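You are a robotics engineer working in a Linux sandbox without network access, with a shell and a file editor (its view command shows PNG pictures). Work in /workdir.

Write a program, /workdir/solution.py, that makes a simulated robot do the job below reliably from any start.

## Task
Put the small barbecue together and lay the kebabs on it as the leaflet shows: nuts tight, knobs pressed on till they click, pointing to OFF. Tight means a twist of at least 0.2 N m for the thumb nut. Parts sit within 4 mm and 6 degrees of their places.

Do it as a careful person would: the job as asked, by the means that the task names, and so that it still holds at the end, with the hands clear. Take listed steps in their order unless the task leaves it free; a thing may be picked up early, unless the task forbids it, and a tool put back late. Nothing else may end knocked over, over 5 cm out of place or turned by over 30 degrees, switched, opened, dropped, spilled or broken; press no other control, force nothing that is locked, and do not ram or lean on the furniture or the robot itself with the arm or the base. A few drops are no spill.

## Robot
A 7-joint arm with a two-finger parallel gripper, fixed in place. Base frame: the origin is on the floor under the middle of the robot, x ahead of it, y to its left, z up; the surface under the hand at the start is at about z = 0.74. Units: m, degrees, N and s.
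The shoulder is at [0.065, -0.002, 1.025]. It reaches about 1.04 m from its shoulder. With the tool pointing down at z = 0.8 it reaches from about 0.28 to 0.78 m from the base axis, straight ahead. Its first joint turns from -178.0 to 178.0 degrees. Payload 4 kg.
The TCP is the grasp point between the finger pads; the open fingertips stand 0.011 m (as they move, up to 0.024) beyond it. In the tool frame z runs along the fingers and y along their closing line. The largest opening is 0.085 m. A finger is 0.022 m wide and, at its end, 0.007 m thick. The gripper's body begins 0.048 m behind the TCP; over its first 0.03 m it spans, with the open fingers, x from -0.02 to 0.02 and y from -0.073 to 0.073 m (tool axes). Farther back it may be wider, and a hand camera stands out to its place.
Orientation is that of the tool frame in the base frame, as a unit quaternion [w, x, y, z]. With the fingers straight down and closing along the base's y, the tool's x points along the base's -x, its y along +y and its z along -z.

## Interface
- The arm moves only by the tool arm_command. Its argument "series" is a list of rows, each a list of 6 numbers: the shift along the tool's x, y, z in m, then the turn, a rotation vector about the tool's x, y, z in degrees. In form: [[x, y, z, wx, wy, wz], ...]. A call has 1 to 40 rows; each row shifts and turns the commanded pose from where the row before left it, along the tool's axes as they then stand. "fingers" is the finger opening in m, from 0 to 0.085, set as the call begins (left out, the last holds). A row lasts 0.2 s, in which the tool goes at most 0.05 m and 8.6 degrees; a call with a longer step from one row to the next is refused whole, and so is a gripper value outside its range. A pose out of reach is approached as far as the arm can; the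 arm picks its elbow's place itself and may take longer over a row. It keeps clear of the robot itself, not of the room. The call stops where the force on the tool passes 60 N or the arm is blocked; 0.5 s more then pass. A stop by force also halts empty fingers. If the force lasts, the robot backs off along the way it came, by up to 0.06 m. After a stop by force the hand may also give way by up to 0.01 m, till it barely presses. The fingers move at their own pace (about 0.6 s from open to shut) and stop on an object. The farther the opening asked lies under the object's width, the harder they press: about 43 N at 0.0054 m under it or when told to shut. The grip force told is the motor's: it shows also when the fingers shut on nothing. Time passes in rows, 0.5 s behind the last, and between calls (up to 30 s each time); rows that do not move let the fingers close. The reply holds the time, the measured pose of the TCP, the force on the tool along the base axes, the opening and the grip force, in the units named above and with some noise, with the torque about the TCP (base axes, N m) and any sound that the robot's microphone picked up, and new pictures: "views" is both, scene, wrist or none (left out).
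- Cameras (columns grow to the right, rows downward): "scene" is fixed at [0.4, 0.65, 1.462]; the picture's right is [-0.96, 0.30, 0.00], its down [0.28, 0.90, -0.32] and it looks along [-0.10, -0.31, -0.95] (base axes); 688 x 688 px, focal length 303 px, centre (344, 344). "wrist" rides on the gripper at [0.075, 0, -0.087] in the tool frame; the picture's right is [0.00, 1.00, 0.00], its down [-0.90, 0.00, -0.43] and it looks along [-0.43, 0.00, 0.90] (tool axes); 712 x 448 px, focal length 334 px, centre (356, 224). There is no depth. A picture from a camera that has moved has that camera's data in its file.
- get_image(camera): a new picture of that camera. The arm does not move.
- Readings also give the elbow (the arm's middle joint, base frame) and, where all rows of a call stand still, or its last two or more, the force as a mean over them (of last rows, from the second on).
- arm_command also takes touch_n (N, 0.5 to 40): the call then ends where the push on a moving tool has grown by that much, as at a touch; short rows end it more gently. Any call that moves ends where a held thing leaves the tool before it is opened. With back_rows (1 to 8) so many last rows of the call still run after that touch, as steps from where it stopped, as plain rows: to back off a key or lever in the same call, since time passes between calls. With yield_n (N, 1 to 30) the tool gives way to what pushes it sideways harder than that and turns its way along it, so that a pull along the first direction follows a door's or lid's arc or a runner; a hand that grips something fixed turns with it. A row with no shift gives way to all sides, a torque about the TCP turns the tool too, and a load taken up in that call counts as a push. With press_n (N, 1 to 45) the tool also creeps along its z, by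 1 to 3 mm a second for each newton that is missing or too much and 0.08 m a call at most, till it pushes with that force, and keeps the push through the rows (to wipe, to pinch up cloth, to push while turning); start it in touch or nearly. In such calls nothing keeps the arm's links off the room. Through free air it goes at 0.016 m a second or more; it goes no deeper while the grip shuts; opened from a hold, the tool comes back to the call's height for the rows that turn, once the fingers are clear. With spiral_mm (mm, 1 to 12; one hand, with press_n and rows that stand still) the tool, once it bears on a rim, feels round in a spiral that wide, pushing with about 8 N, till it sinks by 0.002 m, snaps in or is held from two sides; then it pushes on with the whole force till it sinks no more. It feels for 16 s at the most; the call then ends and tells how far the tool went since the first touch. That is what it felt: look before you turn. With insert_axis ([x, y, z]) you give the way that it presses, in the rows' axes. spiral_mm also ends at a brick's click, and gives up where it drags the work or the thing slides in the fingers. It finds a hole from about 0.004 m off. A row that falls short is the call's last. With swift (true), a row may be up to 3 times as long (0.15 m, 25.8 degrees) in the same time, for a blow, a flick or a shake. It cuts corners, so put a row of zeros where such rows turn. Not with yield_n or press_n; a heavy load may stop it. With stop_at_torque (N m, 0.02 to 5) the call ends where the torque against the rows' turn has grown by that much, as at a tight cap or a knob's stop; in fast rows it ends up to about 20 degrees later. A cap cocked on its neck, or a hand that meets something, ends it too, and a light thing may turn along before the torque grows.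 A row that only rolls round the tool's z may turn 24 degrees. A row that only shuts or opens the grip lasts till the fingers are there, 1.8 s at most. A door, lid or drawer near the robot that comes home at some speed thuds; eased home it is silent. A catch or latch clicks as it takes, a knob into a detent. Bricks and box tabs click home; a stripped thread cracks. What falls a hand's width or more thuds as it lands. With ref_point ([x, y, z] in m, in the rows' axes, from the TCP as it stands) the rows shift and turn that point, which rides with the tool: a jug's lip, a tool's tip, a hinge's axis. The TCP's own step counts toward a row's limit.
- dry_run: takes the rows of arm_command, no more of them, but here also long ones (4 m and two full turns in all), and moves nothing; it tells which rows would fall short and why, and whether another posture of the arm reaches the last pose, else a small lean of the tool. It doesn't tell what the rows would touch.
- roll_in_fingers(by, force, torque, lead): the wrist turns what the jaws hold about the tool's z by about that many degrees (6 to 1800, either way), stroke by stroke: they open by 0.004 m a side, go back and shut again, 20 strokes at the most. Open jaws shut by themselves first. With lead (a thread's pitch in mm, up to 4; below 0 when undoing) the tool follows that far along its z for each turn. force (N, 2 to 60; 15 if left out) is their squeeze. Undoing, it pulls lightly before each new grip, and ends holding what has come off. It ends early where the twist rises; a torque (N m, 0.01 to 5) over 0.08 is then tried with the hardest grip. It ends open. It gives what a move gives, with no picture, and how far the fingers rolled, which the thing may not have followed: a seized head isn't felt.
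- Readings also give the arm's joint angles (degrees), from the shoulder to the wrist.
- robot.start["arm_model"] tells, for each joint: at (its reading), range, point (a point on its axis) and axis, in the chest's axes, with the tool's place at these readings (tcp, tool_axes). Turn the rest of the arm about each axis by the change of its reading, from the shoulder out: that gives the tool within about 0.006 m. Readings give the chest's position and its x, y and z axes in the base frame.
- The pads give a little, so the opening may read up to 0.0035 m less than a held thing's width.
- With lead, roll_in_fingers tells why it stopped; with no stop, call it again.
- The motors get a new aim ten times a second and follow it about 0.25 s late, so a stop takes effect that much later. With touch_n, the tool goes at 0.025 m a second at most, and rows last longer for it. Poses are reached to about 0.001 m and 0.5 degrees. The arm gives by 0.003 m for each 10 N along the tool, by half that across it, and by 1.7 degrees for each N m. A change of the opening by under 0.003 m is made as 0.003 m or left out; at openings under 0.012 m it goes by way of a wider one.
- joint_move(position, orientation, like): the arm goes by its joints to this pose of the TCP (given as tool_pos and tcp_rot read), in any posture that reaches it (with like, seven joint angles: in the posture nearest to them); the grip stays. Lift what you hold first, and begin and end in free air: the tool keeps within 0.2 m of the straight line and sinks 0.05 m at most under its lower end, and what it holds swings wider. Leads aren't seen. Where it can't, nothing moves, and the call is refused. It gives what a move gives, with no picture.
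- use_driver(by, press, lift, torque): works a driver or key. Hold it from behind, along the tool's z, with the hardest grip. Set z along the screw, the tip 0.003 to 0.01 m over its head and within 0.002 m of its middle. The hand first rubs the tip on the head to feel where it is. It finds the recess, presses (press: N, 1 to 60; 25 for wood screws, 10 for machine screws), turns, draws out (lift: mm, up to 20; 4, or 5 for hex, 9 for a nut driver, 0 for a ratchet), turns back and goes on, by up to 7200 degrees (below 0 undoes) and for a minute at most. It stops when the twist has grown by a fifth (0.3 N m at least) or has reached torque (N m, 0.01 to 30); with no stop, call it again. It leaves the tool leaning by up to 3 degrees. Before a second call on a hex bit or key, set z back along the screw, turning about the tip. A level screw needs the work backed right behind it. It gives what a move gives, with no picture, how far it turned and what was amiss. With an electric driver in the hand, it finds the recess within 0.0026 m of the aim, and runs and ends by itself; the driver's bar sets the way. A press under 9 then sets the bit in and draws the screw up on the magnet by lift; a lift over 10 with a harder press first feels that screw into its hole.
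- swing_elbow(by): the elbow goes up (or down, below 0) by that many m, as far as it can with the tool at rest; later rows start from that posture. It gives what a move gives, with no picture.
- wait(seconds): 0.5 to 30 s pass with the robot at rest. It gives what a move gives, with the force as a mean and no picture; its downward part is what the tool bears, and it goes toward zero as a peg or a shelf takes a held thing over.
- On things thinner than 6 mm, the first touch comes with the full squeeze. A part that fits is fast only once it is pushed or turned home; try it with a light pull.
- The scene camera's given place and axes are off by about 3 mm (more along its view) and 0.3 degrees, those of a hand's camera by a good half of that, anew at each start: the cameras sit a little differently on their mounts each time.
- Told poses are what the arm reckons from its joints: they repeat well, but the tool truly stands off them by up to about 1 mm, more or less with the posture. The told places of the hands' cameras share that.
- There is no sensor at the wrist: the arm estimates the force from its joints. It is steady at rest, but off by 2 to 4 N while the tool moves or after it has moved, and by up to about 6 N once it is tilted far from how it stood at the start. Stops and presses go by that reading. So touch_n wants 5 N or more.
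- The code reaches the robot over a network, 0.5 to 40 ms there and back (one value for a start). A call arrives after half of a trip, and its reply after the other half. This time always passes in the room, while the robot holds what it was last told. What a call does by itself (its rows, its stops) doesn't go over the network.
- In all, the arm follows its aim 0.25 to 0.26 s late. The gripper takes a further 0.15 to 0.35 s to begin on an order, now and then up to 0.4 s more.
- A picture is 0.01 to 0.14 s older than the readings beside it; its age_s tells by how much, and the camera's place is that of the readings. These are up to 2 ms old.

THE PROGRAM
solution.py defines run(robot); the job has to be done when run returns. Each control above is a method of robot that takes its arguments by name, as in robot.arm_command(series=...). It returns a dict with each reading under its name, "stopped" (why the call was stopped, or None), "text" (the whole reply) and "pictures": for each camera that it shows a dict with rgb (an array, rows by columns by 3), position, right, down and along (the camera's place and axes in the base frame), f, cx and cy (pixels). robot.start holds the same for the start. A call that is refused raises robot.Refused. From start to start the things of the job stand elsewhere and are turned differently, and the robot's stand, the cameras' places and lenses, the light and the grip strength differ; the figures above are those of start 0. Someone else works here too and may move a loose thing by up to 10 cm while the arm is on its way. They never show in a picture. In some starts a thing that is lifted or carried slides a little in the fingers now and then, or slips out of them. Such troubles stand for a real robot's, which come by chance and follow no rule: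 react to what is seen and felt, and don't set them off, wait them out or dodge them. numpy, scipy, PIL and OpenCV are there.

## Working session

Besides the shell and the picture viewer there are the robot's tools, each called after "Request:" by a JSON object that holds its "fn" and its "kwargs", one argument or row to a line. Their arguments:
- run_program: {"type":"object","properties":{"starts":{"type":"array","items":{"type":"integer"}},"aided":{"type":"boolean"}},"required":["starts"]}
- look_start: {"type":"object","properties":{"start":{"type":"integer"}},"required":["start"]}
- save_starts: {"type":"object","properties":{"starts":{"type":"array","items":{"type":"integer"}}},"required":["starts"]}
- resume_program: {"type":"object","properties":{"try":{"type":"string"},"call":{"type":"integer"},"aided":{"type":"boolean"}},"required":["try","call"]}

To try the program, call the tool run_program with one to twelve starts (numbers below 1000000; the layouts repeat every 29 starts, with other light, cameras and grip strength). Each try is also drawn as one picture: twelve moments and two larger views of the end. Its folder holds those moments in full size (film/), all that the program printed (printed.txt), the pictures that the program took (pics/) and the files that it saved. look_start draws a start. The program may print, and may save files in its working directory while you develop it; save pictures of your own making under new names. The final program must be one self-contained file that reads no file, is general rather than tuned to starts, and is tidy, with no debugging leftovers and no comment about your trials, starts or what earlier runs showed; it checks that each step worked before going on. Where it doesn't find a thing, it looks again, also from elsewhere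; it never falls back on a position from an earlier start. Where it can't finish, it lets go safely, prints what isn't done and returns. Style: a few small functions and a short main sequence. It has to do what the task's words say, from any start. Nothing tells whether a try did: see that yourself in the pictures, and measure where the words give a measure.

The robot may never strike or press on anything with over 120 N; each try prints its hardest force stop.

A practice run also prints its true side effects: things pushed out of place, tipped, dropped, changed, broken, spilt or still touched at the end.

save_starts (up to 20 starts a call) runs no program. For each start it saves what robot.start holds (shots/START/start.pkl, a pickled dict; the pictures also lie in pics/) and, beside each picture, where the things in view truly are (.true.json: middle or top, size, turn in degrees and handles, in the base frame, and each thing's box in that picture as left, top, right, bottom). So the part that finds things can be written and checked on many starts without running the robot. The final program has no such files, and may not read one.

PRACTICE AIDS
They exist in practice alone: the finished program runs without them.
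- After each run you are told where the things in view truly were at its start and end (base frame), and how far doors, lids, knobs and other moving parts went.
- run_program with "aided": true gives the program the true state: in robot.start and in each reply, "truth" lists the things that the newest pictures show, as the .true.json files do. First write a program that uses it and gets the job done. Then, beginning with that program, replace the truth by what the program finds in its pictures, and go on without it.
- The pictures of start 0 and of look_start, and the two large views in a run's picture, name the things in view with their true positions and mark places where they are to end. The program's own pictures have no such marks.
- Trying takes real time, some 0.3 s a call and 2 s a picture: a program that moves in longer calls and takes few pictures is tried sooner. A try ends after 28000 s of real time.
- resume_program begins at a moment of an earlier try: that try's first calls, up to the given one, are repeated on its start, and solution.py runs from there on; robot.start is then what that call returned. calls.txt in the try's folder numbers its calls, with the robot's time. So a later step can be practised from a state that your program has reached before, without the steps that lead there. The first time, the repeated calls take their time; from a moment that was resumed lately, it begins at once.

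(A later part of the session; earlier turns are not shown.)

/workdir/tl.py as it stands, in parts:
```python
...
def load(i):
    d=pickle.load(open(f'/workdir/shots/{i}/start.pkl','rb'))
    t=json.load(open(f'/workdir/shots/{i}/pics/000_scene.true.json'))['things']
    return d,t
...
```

View /workdir/runs/010_start0/film.png

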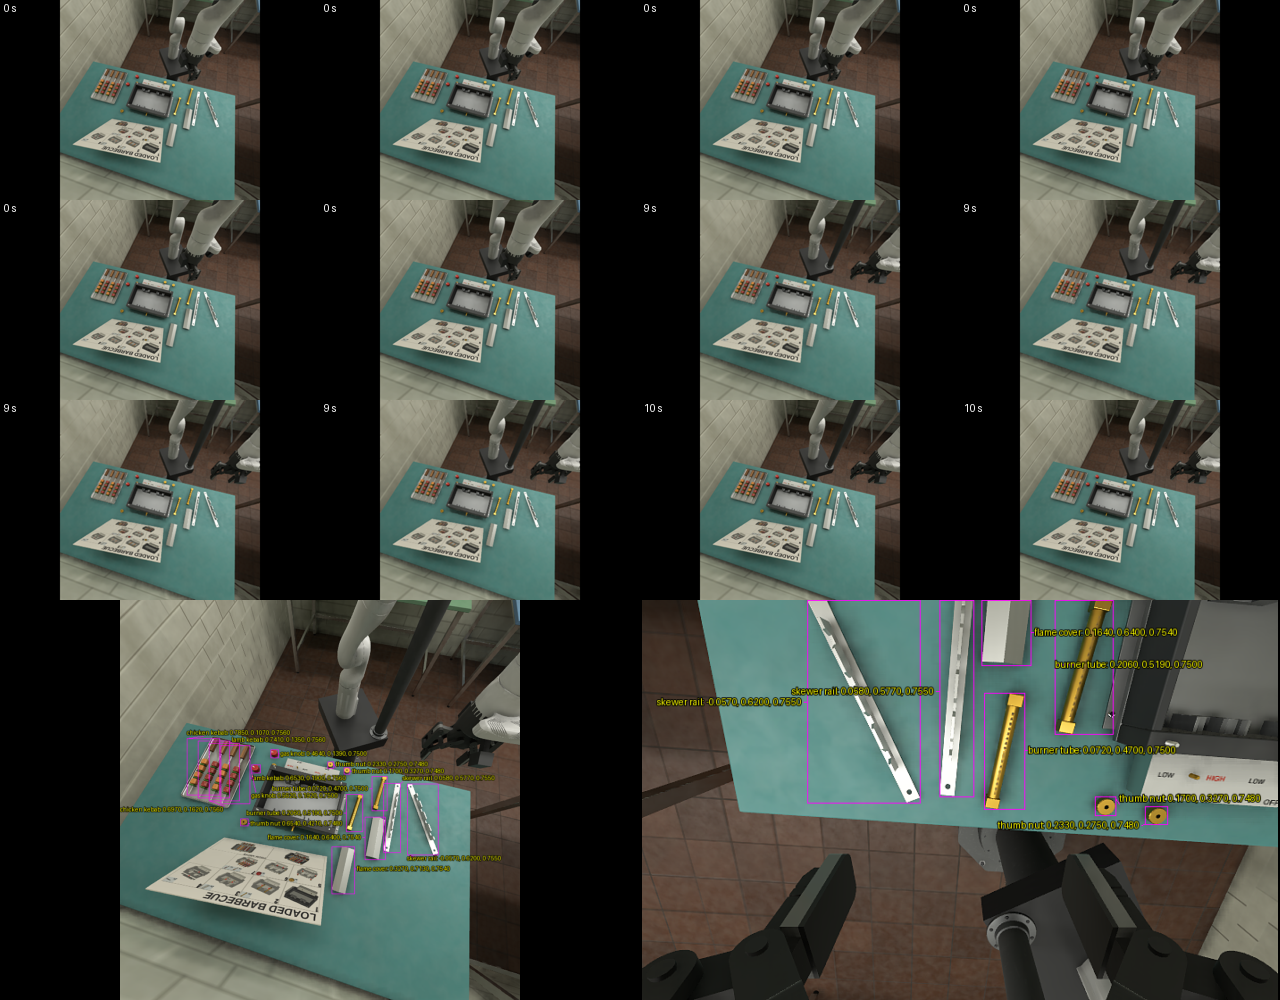

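```bash
cd /workdir && cat runs/010_start15/log.txt; for s in 9 11 16 18 24 25 26 27; do echo == $s; cut -c1-330 runs/010_start$s/log.txt | sed 's/ F\[[^]]*\] g[^ ]*//'; done; python3 -c "
from tl import *
for i in range(29): d,t=load(i); print(i,np.round(d['pictures']['scene']['position'],2),end='; ')"
```

```text
    0.0 get_bearings
    8.0   #2 arm_ 40 {} p[0.3981, 0.2973, 1.0714] F[-0.9, 1.2, 0.8] g0.0852/0.0 j[175.3, -42.9, 88.3, 81.9, 45.6, 96.6, 36.6] out of reach, approached as far as the arm can: row 26 (row 26: joint 1 at its end (1 is at the shoulder); short by 0.015 m and 2.0 degrees)
== 9
    0.0 get_bearings
   10.2   #2 arm_ 37 {} p[0.1059, 0.4956, 1.0701] j[96.5, 23.4, 15.6, 73.1, -2.8, 80.7, -41.0]
   13.3   #4 arm_ 7 {} p[0.1059, 0.4954, 1.0707] j[89.5, 13.9, -16.9, 97.2, 41.8, 59.9, -83.0]
   21.9   #6 arm_ 40 {} p[0.6077, -0.0543, 1.0698] j[-25.6, 21.4, -4.9, 85.4, -32.7, 61.1, 75.6]
   22.8   #7 arm_ 2 {} p[0.6055, -0.0767, 1.0698] j[-28.8, 21.6, -4.9, 85.8, -34.5, 61.3, 79.3]
   24.9   #9 arm_ 8 {} p[0.6055, -0.0764, 1.0699] j[-8.7, 31.1, 3.3, 60.1, -5.8, 85.5, 52.8]
   29.1   #11 arm_ 18 {} p[0.355, 0.2089, 1.0695] j[26.2, 4.1, -9.2, 98.2, 0.3, 72.8, 5.6]
   31.0   #13 arm_ 7 {} p[0.4085, 0.2551, 1.0697] j[24.2, -3.1, -7.9, 114.0, -8.9, 37.9, 14.5]
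   36.9   #15 arm_ 25 {} p[0.4275, 0.2614, 0.9612] j[45.2, 26.0, 3.1, 90.3, 11.0, 67.6, -110.7]
   41.6   #17 arm_ 21 {} p[0.4197, 0.266, 0.9114] j[18.3, 22.3, -23.7, 109.9, 15.1, 38.4, -14.0]
   46.4   #19 arm_ 21 {} p[0.4174, 0.273, 0.9605] j[-4.2, 37.4, -56.6, 89.4, 19.8, 69.1, 83.1]
== 11
    0.0 get_bearings
    9.3   #2 arm_ 33 {} p[0.399, 0.219, 1.0695] j[16.7, 11.0, -21.8, 91.0, 6.9, 74.6, -33.8]
   11.5   #4 arm_ 8 {} p[0.3996, 0.2189, 1.0701] j[21.9, -4.0, -26.7, 116.0, 31.1, 45.2, -61.3]
   19.7   #6 arm_ 38 {} p[0.4748, -0.5372, 1.0701] j[-69.9, 43.7, -7.9, 47.8, -27.9, 77.4, 73.8]
   21.7   #8 arm_ 7 {} p[0.456, -0.5106, 1.0708] j[-53.5, 51.7, 4.7, 20.9, -8.2, 104.7, 59.5]
   25.2   #10 arm_ 15 {} p[0.4357, -0.1595, 1.0707] j[-25.3, 10.6, -0.2, 90.3, -2.6, 75.0, 31.6]
   27.2   #12 arm_ 7 {} p[0.5058, -0.1515, 1.0707] j[-32.0, 4.8, -0.9, 105.9, -26.5, 45.9, 51.7]
   33.8   #14 arm_ 29 {} p[0.5228, -0.1567, 0.9605] j[3.8, 31.6, 25.3, 83.3, -1.3, 69.6, -99.1]
   38.6   #16 arm_ 21 {} p[0.5236, -0.1492, 0.9115] j[-21.2, 24.8, -4.4, 103.2, 2.9, 40.2, -2.4]
   43.4   #18 arm_ 21 {} p[0.5279, -0.1425, 0.9604] j[-45.6, 35.7, -36.7, 81.5, 9.2, 70.3, 93.1]
   43.4 mount [2.3, -0.8, -1.2, 0.0, -0.3, 0.1] bbq [562.9, -152.5, 739.6, 0.0, 0.0, 5.8] [1, 2, 2, 2, 2, 2, 2, 3]
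== 16
    0.0 get_bearings
    7.9   #2 arm_ 26 {} p[0.3036, -0.3782, 1.0695] j[-56.5, 2.6, 1.1, 105.1, -0.3, 47.3, 0.7]
   16.1   #4 arm_ 30 {} p[0.4372, 0.2709, 1.0709] j[16.4, 22.0, -33.0, 78.3, 16.4, 80.7, -62.1]
   18.0   #6 arm_ 7 {} p[0.4369, 0.2706, 1.0707] j[32.2, 12.6, -29.5, 100.0, 44.4, 64.9, -91.2]
   26.6   #8 arm_ 40 {} p[0.3463, -0.4267, 1.0709] j[-79.0, 17.1, -8.5, 90.1, -28.9, 60.7, 70.5]
   28.1   #9 arm_ 5 {} p[0.2739, -0.4714, 1.0694] j[-89.7, 19.3, -6.7, 89.3, -34.7, 63.7, 84.6]
   30.2   #11 arm_ 8 {} p[0.2738, -0.4718, 1.0706] j[-68.0, 26.4, 0.2, 67.7, -4.1, 82.8, 56.2]
   34.3   #13 arm_ 18 {} p[0.3548, -0.0995, 1.0697] j[-33.8, -2.8, -13.2, 105.0, -1.6, 72.7, 8.5]
   36.2   #15 arm_ 7 {} p[0.4234, -0.1159, 1.0708] j[-37.0, -10.4, -12.1, 119.6, -13.4, 40.1, 20.1]
   42.0   #17 arm_ 25 {} p[0.4395, -0.1266, 0.9606] j[-21.8, 20.9, -16.4, 99.9, 19.0, 65.6, -120.0]
   46.8   #19 arm_ 21 {} p[0.4395, -0.1185, 0.9128] j[-51.1, 19.8, -42.4, 118.0, 24.1, 37.3, -23.5]
   51.5   #21 arm_ 21 {} p[0.4444, -0.1127, 0.9596] j[-70.3, 42.6, -77.3, 98.6, 31.2, 70.6, 70.1]
== 18
    0.0 get_bearings
   10.6   #2 arm_ 40 {} p[0.1948, 0.5127, 1.0706] j[60.9, 31.3, -30.3, 63.9, 18.6, 85.9, -19.3]
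   12.9   #3 arm_ 9 {} p[0.0915, 0.5557, 1.0696] j[76.7, 33.9, -24.6, 58.4, 17.4, 87.0, -52.1]
   15.1   #5 arm_ 8 {} p[0.0915, 0.556, 1.0701] j[89.8, 20.9, -17.5, 87.7, 42.3, 60.3, -77.6]
   23.3   #7 arm_ 38 {} p[0.6341, 0.023, 1.0692] j[-31.5, 25.4, -28.2, 83.2, -19.6, 54.1, 62.1]
   25.3   #9 arm_ 7 {} p[0.6338, 0.0227, 1.0689] j[-6.9, 35.8, -15.8, 53.5, 5.9, 87.7, 39.6]
   29.3   #11 arm_ 17 {} p[0.3623, 0.2893, 1.0697] j[25.2, 12.6, -23.2, 89.1, 5.5, 74.1, -3.7]
   31.3   #13 arm_ 7 {} p[0.4106, 0.3389, 1.0705] j[21.8, 5.2, -23.2, 105.9, 2.5, 37.6, -0.4]
   36.9   #15 arm_ 24 {} p[0.4294, 0.3479, 0.9596] j[50.8, 32.9, 1.2, 78.6, 11.4, 72.1, -109.7]
   41.7   #17 arm_ 21 {} p[0.4224, 0.3503, 0.9123] j[24.3, 29.5, -28.5, 99.3, 21.0, 43.8, -18.1]
   46.5   #19 arm_ 21 {} p[0.4186, 0.3566, 0.9607] j[7.4, 46.4, -61.1, 77.2, 28.1, 76.6, 78.7]
== 24
    0.0 get_bearings
   10.1   #2 arm_ 38 {} p[0.2076, 0.4877, 1.07] j[81.3, 24.6, 10.2, 70.9, -1.1, 80.8, -35.5]
   12.5   #4 arm_ 7 {} p[0.2069, 0.4888, 1.0705] j[95.5, 12.0, 8.0, 99.0, 32.9, 50.5, -68.6]
   20.6   #6 arm_ 38 {} p[0.6609, -0.1223, 1.0691] j[-22.9, 29.1, 6.3, 73.8, -38.1, 65.7, 77.0]
   22.8   #8 arm_ 8 {} p[0.66, -0.1212, 1.07] j[-8.0, 42.3, 15.7, 40.6, -14.7, 95.1, 54.2]
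   26.6   #10 arm_ 16 {} p[0.4332, 0.1826, 1.0704] j[33.6, 10.9, 10.6, 90.2, -3.4, 74.3, 14.2]
   28.5   #12 arm_ 7 {} p[0.4902, 0.2254, 1.07] j[31.1, 4.2, 9.0, 106.6, -13.3, 39.2, 22.5]
   34.6   #14 arm_ 26 {} p[0.5082, 0.2302, 0.9609] j[53.6, 34.6, 33.4, 80.4, -6.6, 71.1, -94.7]
   39.3   #16 arm_ 21 {} p[0.5035, 0.235, 0.9118] j[29.0, 26.2, 1.5, 100.5, -0.6, 41.4, 0.4]
   44.1   #18 arm_ 21 {} p[0.5021, 0.2432, 0.9608] j[5.4, 35.8, -28.5, 78.3, 4.6, 71.3, 97.0]
   44.1 mount [1.5, -1.4, -4.2, 0.1, -0.1, 0.2] bbq [536.6, 259.7, 739.8, 0.0, 0.0, 36.6] [1, 2, 2, 2, 1, 2, 2, 4]
   76.5   #20 arm_ 9 {} p[0.5017, 0.2428, 1.0709] j[6.3, 32.0, -29.4, 63.7, 3.2, 89.1, 95.7]
== 25
    0.0 get_bearings
   10.7   #2 arm_ 40 {} p[0.0596, 0.6249, 1.0694] j[96.8, 45.4, 16.9, 34.5, -8.5, 97.8, -46.2]
   14.3   #4 arm_ 8 {} p[0.0603, 0.6255, 1.0707] j[98.2, 32.2, -11.6, 68.9, 40.9, 69.4, -78.5]
   22.4   #6 arm_ 38 {} p[0.5519, 0.0462, 1.0705] j[-23.5, 10.4, -14.6, 101.5, -32.1, 49.1, 67.5]
   24.4   #8 arm_ 7 {} p[0.5528, 0.0466, 1.0705] j[-2.8, 22.9, -9.8, 73.6, 1.0, 79.6, 34.1]
   28.6   #10 arm_ 18 {} p[0.3052, 0.3361, 1.0699] j[37.8, 12.3, -21.3, 89.3, 6.5, 74.5, -19.8]
   30.7   #12 arm_ 8 {} p[0.3595, 0.3812, 1.0698] j[38.8, 5.2, -20.1, 105.9, 17.6, 39.8, -28.9]
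   35.9   #14 arm_ 22 {} p[0.3795, 0.3896, 0.9608] j[56.4, 32.6, -1.9, 79.1, 13.2, 72.3, -111.1]
   40.7   #16 arm_ 21 {} p[0.3723, 0.3905, 0.9125] j[30.0, 29.7, -31.2, 99.9, 23.3, 44.3, -20.1]
   45.5   #18 arm_ 21 {} p[0.3683, 0.3968, 0.9607] j[13.5, 47.3, -63.9, 78.2, 30.2, 76.8, 77.3]
== 26
    0.0 get_bearings
   10.1   #2 arm_ 38 {} p[0.4409, 0.5286, 1.0698] j[59.3, 52.7, 20.6, 19.3, -13.6, 105.4, -43.4]
   12.4   #4 arm_ 8 {} p[0.4828, 0.5915, 1.0704] j[77.2, 47.9, 32.4, 42.4, 3.4, 71.3, -51.9]
   19.3   #6 arm_ 32 {} p[0.5825, -0.162, 1.069] j[-14.6, 13.6, 17.4, 97.7, -35.9, 46.0, 58.2]
   21.4   #8 arm_ 8 {} p[0.5829, -0.1621, 1.0689] j[-5.2, 30.4, 25.0, 63.4, -15.0, 84.4, 35.1]
   25.4   #10 arm_ 17 {} p[0.5328, 0.2154, 1.0706] j[37.2, 26.0, 20.5, 69.5, -8.1, 81.4, -10.6]
   27.3   #12 arm_ 7 {} p[0.6021, 0.2248, 1.07] j[45.0, 18.3, 23.5, 89.9, 2.3, 42.3, -18.0]
   32.3   #14 arm_ 21 {} p[0.6249, 0.2189, 0.9601] j[42.5, 50.2, 40.3, 52.9, -17.7, 85.2, -90.5]
   37.0   #16 arm_ 21 {} p[0.6187, 0.2261, 0.9127] j[28.3, 37.9, 11.0, 79.1, -9.0, 51.8, 6.5]
   41.8   #18 arm_ 21 {} p[0.6176, 0.2333, 0.9598] j[9.9, 48.2, -17.1, 51.7, 0.8, 83.5, 100.2]
== 27
    0.0 get_bearings
   10.7   #2 arm_ 40 {} p[0.4582, 0.3543, 1.0708] j[30.5, 30.6, -24.0, 63.6, 15.3, 85.3, -24.3]
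   12.4   #3 arm_ 6 {} p[0.4366, 0.3931, 1.0697] j[36.8, 31.3, -21.5, 62.1, 14.7, 84.7, -48.0]
   14.5   #5 arm_ 8 {} p[0.4355, 0.3933, 1.0702] j[50.5, 18.0, -14.7, 91.5, 40.3, 56.9, -74.4]
   22.5   #7 arm_ 37 {} p[0.537, -0.3604, 1.0695] j[-65.3, 27.8, -21.5, 78.1, -22.3, 57.0, 64.9]
   24.6   #9 arm_ 8 {} p[0.538, -0.3599, 1.07] j[-42.5, 39.6, -8.9, 45.6, 2.1, 91.4, 43.4]
   28.3   #11 arm_ 16 {} p[0.4859, 0.0168, 1.0702] j[-9.7, 13.2, -14.8, 87.6, 3.3, 74.8, 2.5]
   30.0   #13 arm_ 6 {} p[0.5565, 0.0263, 1.0701] j[-13.3, 6.0, -15.2, 104.9, -3.1, 37.4, 8.5]
   35.8   #15 arm_ 25 {} p[0.5735, 0.0209, 0.9609] j[13.6, 33.8, 8.0, 77.0, 7.3, 72.6, -106.2]
   40.5   #17 arm_ 21 {} p[0.5718, 0.0278, 0.9118] j[-11.3, 29.2, -21.2, 97.9, 16.4, 43.4, -13.9]
   45.3   #19 arm_ 21 {} p[0.5746, 0.0364, 0.9606] j[-30.1, 44.4, -53.8, 75.4, 23.2, 75.3, 83.2]
   45.3 mount [-0.2, 0.1, -1.3, 0.0, -0.0, 0.1] bbq [611.6, 43.6, 739.7, 0.0, 0.0, 7.6] [1, 2, 2, 2, 2, 2, 2, 4]
   47.6   #21 arm_ 9 {} p[0.5748, 0.0361, 1.0704] j[-27.8, 40.3, -56.3, 60.4, 20.8, 92.3, 84.1]
0 [0.4  0.65 1.46]; 1 [ 0.22 -0.65  1.46]; 2 [0.4 0.5 1.3]; 3 [0.22 0.65 1.46]; 4 [ 0.05 -0.5   1.3 ]; 5 [0.4 0.5 1.3]; 6 [0.4  0.5  1.46]; 7 [0.05 0.65 1.46]; 8 [0.05 0.5  1.46]; 9 [0.4  0.65 1.3 ]; 10 [ 0.4  -0.65  1.3 ]; 11 [0.4  0.5  1.46]; 12 [ 0.4  -0.5   1.46]; 13 [ 0.4  -0.65  1.46]; 14 [0.05 0.5  1.46]; 15 [0.22 0.5  1.46]; 16 [ 0.4  -0.5   1.46]; 17 [0.05 0.5  1.46]; 18 [0.4  0.65 1.46]; 19 [0.22 0.65 1.46]; 20 [ 0.22 -0.65  1.46]; 21 [0.4  0.5  1.46]; 22 [ 0.4  -0.5   1.46]; 23 [ 0.4  -0.65  1.46]; 24 [ 0.4  -0.65  1.46]; 25 [0.4  0.65 1.46]; 26 [0.05 0.5  1.46]; 27 [ 0.4  -0.65  1.3 ]; 28 [0.05 0.5  1.46]; 
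```

```bash
cd /workdir && ls && wc -l src/* && cat src/a_geom.py src/b_shapes.py
```

```text
B.pkl
__pycache__
ba.py
core.py
dev.py
hook.py
m1.py
m2.py
m3.py
mech.py
mk.py
pics
q0.pkl
q1.pkl
runs
shots
solution.py
src
start0
t1.py
t2.py
t3.py
t4.py
tl.py
v
xlib.py
   82 src/a_geom.py
  280 src/b_shapes.py
  236 src/c_vision.py
  134 src/d_plan.py
   74 src/e_arm.py
  110 src/f_world.py
  322 src/g_job.py
 1238 total
"""Assembles the small barbecue and lays the kebabs on it, in the leaflet's order.

Poses are 4 x 4 matrices. The barbecue's frame has x toward its back and y to its left; a
part's frame lies in the middle of its underside, with x along the part.
"""
from dataclasses import dataclass, field, replace
from functools import cache, cached_property
from itertools import product

import cv2
import numpy as np
from scipy.optimize import least_squares
from scipy.spatial.transform import Rotation

TABLE_Z = 0.74
OPEN = 0.085
UP = np.array([0.0, 0.0, 1.0])
SIDES = (-1, 1)


class Setback(Exception):
    """A step did not work out."""


# ---------------------------------------------------------------- geometry

def frame(x=0.0, y=0.0, z=0.0, rx=0.0, ry=0.0, rz=0.0):
    """The pose with this position and rotation vector (degrees)."""
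    return frames(np.array([[x, y, z, rx, ry, rz]], float))[0]


def frames(rows):
    poses = np.tile(np.eye(4), (len(rows), 1, 1))
    poses[:, :3, :3] = Rotation.from_rotvec(rows[:, 3:], degrees=True).as_matrix()
    poses[:, :3, 3] = rows[:, :3]
    return poses


def numbers(pose):
    """The position and rotation vector (degrees) of a pose."""
    return np.r_[pose[:3, 3], Rotation.from_matrix(pose[:3, :3]).as_rotvec(degrees=True)]


def inverse(pose):
    return np.linalg.inv(pose)


def carry(pose, points):
    """Points given in a pose's frame (or in each of many), in the frame around it."""
    turned = np.asarray(points, float) @ np.swapaxes(pose[..., :3, :3], -1, -2)
    return turned + (pose[:3, 3] if pose.ndim == 2 else pose[:, None, :3, 3])


def shifted(pose, by):
    return frame(*by) @ pose


def heading(pose):
    return np.degrees(np.arctan2(pose[1, 0], pose[0, 0]))


def slant(pose):
    """The angle between a pose's z axis and the vertical."""
    return np.degrees(np.arccos(min(1.0, abs(pose[2, 2]))))


def wrap(angle, period=360):
    return (angle + period / 2) % period - period / 2


def apart(a, b):
    return np.linalg.norm(a[:3, 3] - b[:3, 3])


def ramp(value, low, high):
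    return np.clip((value - low) / (high - low), 0, 1)


def grid(xs, ys, zs):
    return np.array(list(product(*map(np.atleast_1d, (xs, ys, zs)))), float)


# ---------------------------------------------------------------- what the things look like

COLOURS = TABLE, STEEL, DARK, BRASS, RED, ORANGE, GREEN = range(7)


@dataclass(eq=False)
class Shape:
    """A thing's edges and coloured spots (to see it) and its boxes (to keep clear of it)."""
    name: str
    period: float = 360                 # the turn about z after which it looks the same
    edge_rows: list = field(default_factory=list)
    spot_rows: list = field(default_factory=list)
    boxes: list = field(default_factory=list)

    def line(self, a, b, count=4, radius=0.0, facing=UP):
        """A straight edge; with a radius, both outlines of a rod along it."""
        a, b = np.array(a, float), np.array(b, float)
        along = (b - a) / np.linalg.norm(b - a)
        for share, side in product((np.arange(count) + 0.5) / count, {radius, -radius}):
            self.edge_rows.append([*(a + share * (b - a)), *along, *facing, side])

    def outline(self, xs, ys, z, counts=(4, 4)):
        for x, y in zip(xs, ys):
            self.line((xs[0], y, z), (xs[1], y, z), counts[0])
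            self.line((x, ys[0], z), (x, ys[1], z), counts[1])

    def circle(self, x, y, z, radius, count=12, side=0):
        """A level circle; with side 1 or -1 only the half toward or away from the eye shows."""
        for angle in np.arange(count) * 2 * np.pi / count:
            out = np.array([np.cos(angle), np.sin(angle), 0])
            self.edge_rows.append([*((x, y, z) + radius * out), -out[1], out[0], 0,
                                   *(side * out if side else UP), 0])

    def paint(self, points, colour, weight):
        """Spots that have a colour or, with a negative weight, must not have it."""
        self.spot_rows += [[*point, colour, weight / len(points)] for point in points]

    def box(self, xs, ys, zs):
        self.boxes.append(np.sort([xs, ys, zs], axis=1).T)

    @cached_property
    def edges(self):
        return np.array(self.edge_rows)

    @cached_property
    def spots(self):
        return np.array(self.spot_rows)

    @cached_property
    def alone(self):
        """The same shape where anything may lie behind it."""
        return replace(self, spot_rows=[spot for spot in self.spot_rows if spot[4] > 0])

    @cached_property
    def hull(self):
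        """Points over the surface of the boxes."""
        return np.vstack([box_points(box) for box in self.boxes])


def box_points(box):
    step = np.clip(np.median(box[1] - box[0]) / 3, 0.007, 0.025)
    points = grid(*(np.linspace(a, b, 2 + int((b - a) / step)) for a, b in box.T))
    return points[(np.isclose(points, box[0]) | np.isclose(points, box[1])).any(axis=1)]


def ring(radius, z, count=8):
    angles = np.arange(count) * 2 * np.pi / count
    return np.c_[radius * np.cos(angles), radius * np.sin(angles), np.full(count, z)]


def span(half, count=None):
    return np.linspace(-half, half, count or 2)


RIM, STUD_TOP, STEM_TOP = 0.085, 0.103, 0.054
RAILS = {"back": 0.093, "front": -0.093}
STUDS = {"left": 0.138, "right": -0.138}
BAYS = {"left": 0.062, "right": -0.062}
STEM_X = -0.138


def barbecue_shape():
    shape = Shape("barbecue")
    shape.outline(span(0.1047), span(0.16), RIM, (14, 22))
    shape.outline(span(0.0816), span(0.1487), RIM, (12, 20))
    shape.outline((-0.1748, -0.1047), span(0.1198), 0.0398, (6, 16))
    for x, y in product(RAILS.values(), STUDS.values()):
        shape.line((x, y, RIM + 0.005), (x, y, STUD_TOP - 0.002), 2, radius=0.003)
    for y in BAYS.values():
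        shape.line((STEM_X, y, 0.042), (STEM_X, y, STEM_TOP - 0.002), 2, radius=0.003)
        for end, side in product(SIDES, SIDES):
            ends = (end * 0.063, end * 0.0816)
            shape.outline(ends, (y + side * 0.0289, y + side * 0.0331), 0.0604, (2, 1))
            shape.outline(ends, (y + side * 0.0133, y + side * 0.0259), 0.0505, (2, 1))
    shape.paint(np.vstack([grid(span(0.093), span(0.12, 7), RIM),
                           grid(span(0.07, 4), span(0.154), RIM)]), DARK, 2)
    shape.paint(grid((-0.165, -0.15), span(0.105, 6), 0.04), STEEL, 1)
    shape.paint(grid((-0.165, -0.15), span(0.105, 6), 0.04), DARK, -0.5)
    shape.paint(np.vstack([grid(0.125, span(0.15, 5), RIM), grid(span(0.1, 4), span(0.18), RIM),
                           grid(-0.19, span(0.11, 4), 0.04)]), DARK, -1)
    shape.paint(np.vstack([grid(-0.19, span(0.11, 4), 0.04), grid(-0.16, span(0.14), 0.04)]), TABLE, 1)
    for side in SIDES:
        shape.box((side * 0.0815, side * 0.105), span(0.16), (0, RIM))
        shape.box(span(0.105), (side * 0.149, side * 0.16), (0, RIM))
        for y in BAYS.values():
            shape.box((side * 0.063, side * 0.082), (y - 0.033, y + 0.033), (0, 0.026))
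            for wing in SIDES:
                shape.box((side * 0.063, side * 0.082), (y + wing * 0.011, y + wing * 0.033), (0, 0.05))
    shape.box(span(0.105), span(0.16), (0, 0.018))
    shape.box((-0.175, -0.105), span(0.12), (0, 0.04))
    shape.box(span(0.09), span(0.178), (0, 0.004))
    shape.box((0.105, 0.131), span(0.007), (0.02, 0.045))
    for x, y in product(RAILS.values(), STUDS.values()):
        shape.box(x + span(0.003), y + span(0.003), (RIM + 0.001, STUD_TOP))
    for y in BAYS.values():
        shape.box(STEM_X + span(0.003), y + span(0.003), (0.041, STEM_TOP))
    return shape


def leaflet_shape():
    """The frame lies in the middle of the front's lower edge; the front leans back."""
    shape, top = Shape("leaflet"), np.array([0.14, 0, 0.265])
    shape.line((0, -0.21, 0), (0, 0.21, 0), 20)
    for y in span(0.21):
        shape.line((0, y, 0), (0, y, 0) + top / 2, 8)
    front = np.vstack([grid(0, span(0.2, 7), 0) + share * top for share in (0.04, 0.2, 0.36)])
    shape.paint(front, STEEL, 1)
    shape.paint(np.vstack([grid(-0.012, span(0.2, 7), 0), grid(-0.005, span(0.225), 0)]), TABLE, 1)
    for share in np.arange(0, 1, 0.1):
        shape.box((share * top[0], 0.195), span(0.212), (0, (share + 0.1) * top[2]))
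    return shape


def burner_shape():
    shape = Shape("burner tube", 180)
    for end in SIDES:
        shape.outline((end * 0.0646, end * 0.079), span(0.0097), 0.02, (3, 5))
    shape.line((-0.06, 0, 0.01), (0.06, 0, 0.01), 12, radius=0.009)
    shape.paint(grid(span(0.073, 9), span(0.004), 0.017), BRASS, 2)
    shape.paint(np.vstack([grid(span(0.06, 5), span(0.016), 0.01), grid(span(0.09), 0, 0.01)]), BRASS, -1)
    shape.box(span(0.0795), span(0.01), (0, 0.02))
    return shape


def cover_shape():
    shape = Shape("flame cover", 180)
    shape.line((-0.08, 0, 0.028), (0.08, 0, 0.028), 10)
    for side in SIDES:
        shape.line((-0.08, side * 0.025, 0.015), (0.08, side * 0.025, 0.015), 14)
        for x in span(0.0797):
            shape.line((x, side * 0.025, 0.015), (x, 0, 0.028), 5)
    shape.paint(grid(span(0.072, 7), span(0.017), 0.019), STEEL, 2)
    shape.paint(np.vstack([grid(span(0.07, 5), span(0.033), 0.015),
                           grid(span(0.089), span(0.012), 0.02)]), STEEL, -1.5)
    shape.box(span(0.08), span(0.025), (0, 0.02))
    shape.box(span(0.08), span(0.012), (0.02, 0.028))
    return shape


def rail_shape():
    shape = Shape("skewer rail", 180)
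    shape.outline(span(0.152), span(0.011), 0.004, (22, 4))
    for side in SIDES:
        shape.circle(side * 0.138, 0, 0.004, 0.0038, 8)
        for x in (0.014, 0.036, 0.064, 0.086, 0.098):
            shape.line((side * x, -0.002, 0.03), (side * x, 0.002, 0.03), 1)
        for x in (0.02, 0.03, 0.07, 0.08):
            shape.line((side * x, -0.002, 0.019), (side * x, 0.002, 0.019), 1)
        for x in (-0.05, 0, 0.05):
            shape.line((x - 0.014, side * 0.002, 0.03), (x + 0.014, side * 0.002, 0.03), 3)
    ends = grid((-0.147, -0.125, -0.11, 0.11, 0.125, 0.147), span(0.005), 0.004)
    shape.paint(np.vstack([ends, grid(span(0.08, 5), span(0.006), 0.004)]), STEEL, 2)
    shape.paint(np.vstack([grid(span(0.14, 7), span(0.019), 0.004),
                           grid(span(0.162), span(0.004), 0.004)]), STEEL, -1.5)
    shape.box(span(0.152), span(0.011), (0, 0.004))
    shape.box(span(0.098), span(0.002), (0.004, 0.03))
    return shape


def nut_shape():
    shape = Shape("thumb nut", 1)
    shape.circle(0, 0, 0.016, 0.003, 16)
    shape.circle(0, 0, 0.0155, 0.0127, 24, side=-1)
    shape.circle(0, 0, 0.016, 0.012, 24, side=1)
    shape.paint(ring(0.008, 0.016), BRASS, 2)
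    shape.paint(ring(0.021, 0.012, 12), BRASS, -1)
    shape.box(span(0.012), span(0.012), (0, 0.016))
    return shape


def knob_shape():
    """The white mark points along -x."""
    shape = Shape("gas knob")
    shape.circle(0, 0, 0.0205, 0.0157, 24, side=-1)
    shape.circle(0, 0, 0.0005, 0.0158, 24, side=1)
    shape.outline((-0.015, -0.004), span(0.0015), 0.021, (6, 2))
    shape.paint(np.delete(ring(0.01, 0.021), 4, axis=0), RED, 2)
    shape.paint(grid((-0.012, -0.009, -0.006), 0, 0.021), RED, -0.5)
    shape.paint(ring(0.026, 0.01, 12), RED, -1)
    shape.box(span(0.015), span(0.015), (0, 0.021))
    return shape


def kebab_shape(name, meat):
    """The handle lies toward -x."""
    shape, cubes = Shape(name), np.arange(4) * 0.034 - 0.017
    shape.line((-0.142, 0, 0.012), (-0.08, 0, 0.012), 8, radius=0.0092)
    shape.line((-0.072, 0, 0.013), (-0.034, 0, 0.013), 5, radius=0.0038)
    shape.line((0.11, 0, 0.013), (0.142, 0, 0.013), 4, radius=0.0038)
    shape.line((-0.0305, -0.008, 0.015), (-0.0305, 0.008, 0.015), 5)
    shape.line((-0.076, -0.006, 0.013), (-0.076, 0.006, 0.013), 4)
    shape.line((-0.1455, -0.006, 0.019), (-0.1455, 0.006, 0.019), 4)
    for x in cubes:
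        shape.line((x - 0.007, 0, 0.013), (x + 0.007, 0, 0.013), 3, radius=0.0132)
        for edge in (x + 0.015, x + 0.019):
            shape.line((edge, -0.008, 0.022), (edge, 0.008, 0.022), 2)
    shape.paint(grid(np.r_[cubes - 0.005, cubes + 0.005], span(0.005), 0.024), meat, 2)
    shape.paint(grid(cubes + 0.017, span(0.005), 0.023), GREEN, 0.5)
    shape.paint(grid((-0.137, -0.12, -0.1, -0.084), span(0.003), 0.02), ORANGE, 1)
    shape.paint(grid((-0.062, -0.045, 0.12), 0, 0.013), meat, -0.5)
    shape.box((-0.146, -0.076), span(0.009), (0.003, 0.021))
    shape.box((-0.076, 0.146), span(0.004), (0.011, 0.013))
    shape.box((-0.03, 0.104), span(0.013), (0, 0.024))
    return shape


def tray_shape():
    shape = Shape("tray", 180)
    for side in SIDES:
        shape.line((-0.145, side * 0.1125, 0.012), (0.145, side * 0.1125, 0.012), 12)
        shape.line((side * 0.16, -0.1, 0.012), (side * 0.16, 0.1, 0.012), 10)
        shape.box(span(0.16), (side * 0.108, side * 0.1125), (0, 0.012))
        shape.box((side * 0.155, side * 0.16), span(0.1125), (0, 0.012))
    shape.box(span(0.16), span(0.1125), (0, 0.003))
    border = np.vstack([grid(span(0.14, 6), span(0.102), 0.004), grid(span(0.151), span(0.052, 3), 0.004)])
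    shape.paint(border, TABLE, -1)
    shape.paint(np.vstack([border, grid(span(0.12, 4), span(0.052, 3), 0.004)]), STEEL, 1)
    shape.paint(np.vstack([grid(span(0.14, 6), span(0.125), 0.01), grid(span(0.172), span(0.09, 4), 0.01)]),
                TABLE, 1.5)
    return shape


BARBECUE, LEAFLET, TRAY = barbecue_shape(), leaflet_shape(), tray_shape()
BURNER, COVER, RAIL, NUT, KNOB = burner_shape(), cover_shape(), rail_shape(), nut_shape(), knob_shape()
LAMB, CHICKEN = kebab_shape("lamb kebab", RED), kebab_shape("chicken kebab", ORANGE)
LOOSE = (TRAY, LAMB, CHICKEN, COVER, RAIL, BURNER, KNOB, NUT)


@dataclass(eq=False)
class Thing:
    shape: Shape
    pose: np.ndarray
    seen_from: float = np.inf           # the camera's distance when the pose was measured


def fingertip(gap):
    """How far the fingertips stand beyond the TCP at an opening."""
    return np.sqrt(0.057 ** 2 - (gap / 2 - 0.0057) ** 2) - 0.0325


@cache
def hand_shape(gap):
    """The hand in the tool's frame; the first boxes are the fingers."""
    shape, tip, face = Shape("hand"), fingertip(gap), gap / 2
    for side, (half, inner, outer, back, front) in product(SIDES, (
            (0.011, 0, 0.007, -0.0375, -0.0005), (0.0075, 0.005, 0.014, -0.045, -0.009),
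            (0.016, 0.002, 0.017, -0.07, -0.041), (0.0135, 0.015, 0.036, -0.08, -0.048))):
        shape.box(span(half), (side * (face + inner), side * (face + outer)), (tip + back, tip + front))
    shape.box(span(0.02), span(min(0.073, face + 0.05)), (-0.095, -0.048))
    shape.box((-0.053, 0.04), span(0.04), (-0.135, -0.085))
    shape.box((0.04, 0.095), span(0.015), (-0.12, -0.078))
    shape.box((0.04, 0.08), span(0.047), (-0.175, -0.13))
    shape.box(span(0.046), span(0.046), (-0.35, -0.135))
    return shape


def hand(gap):
    return hand_shape(round(float(np.clip(gap, 0, OPEN)), 3))
```

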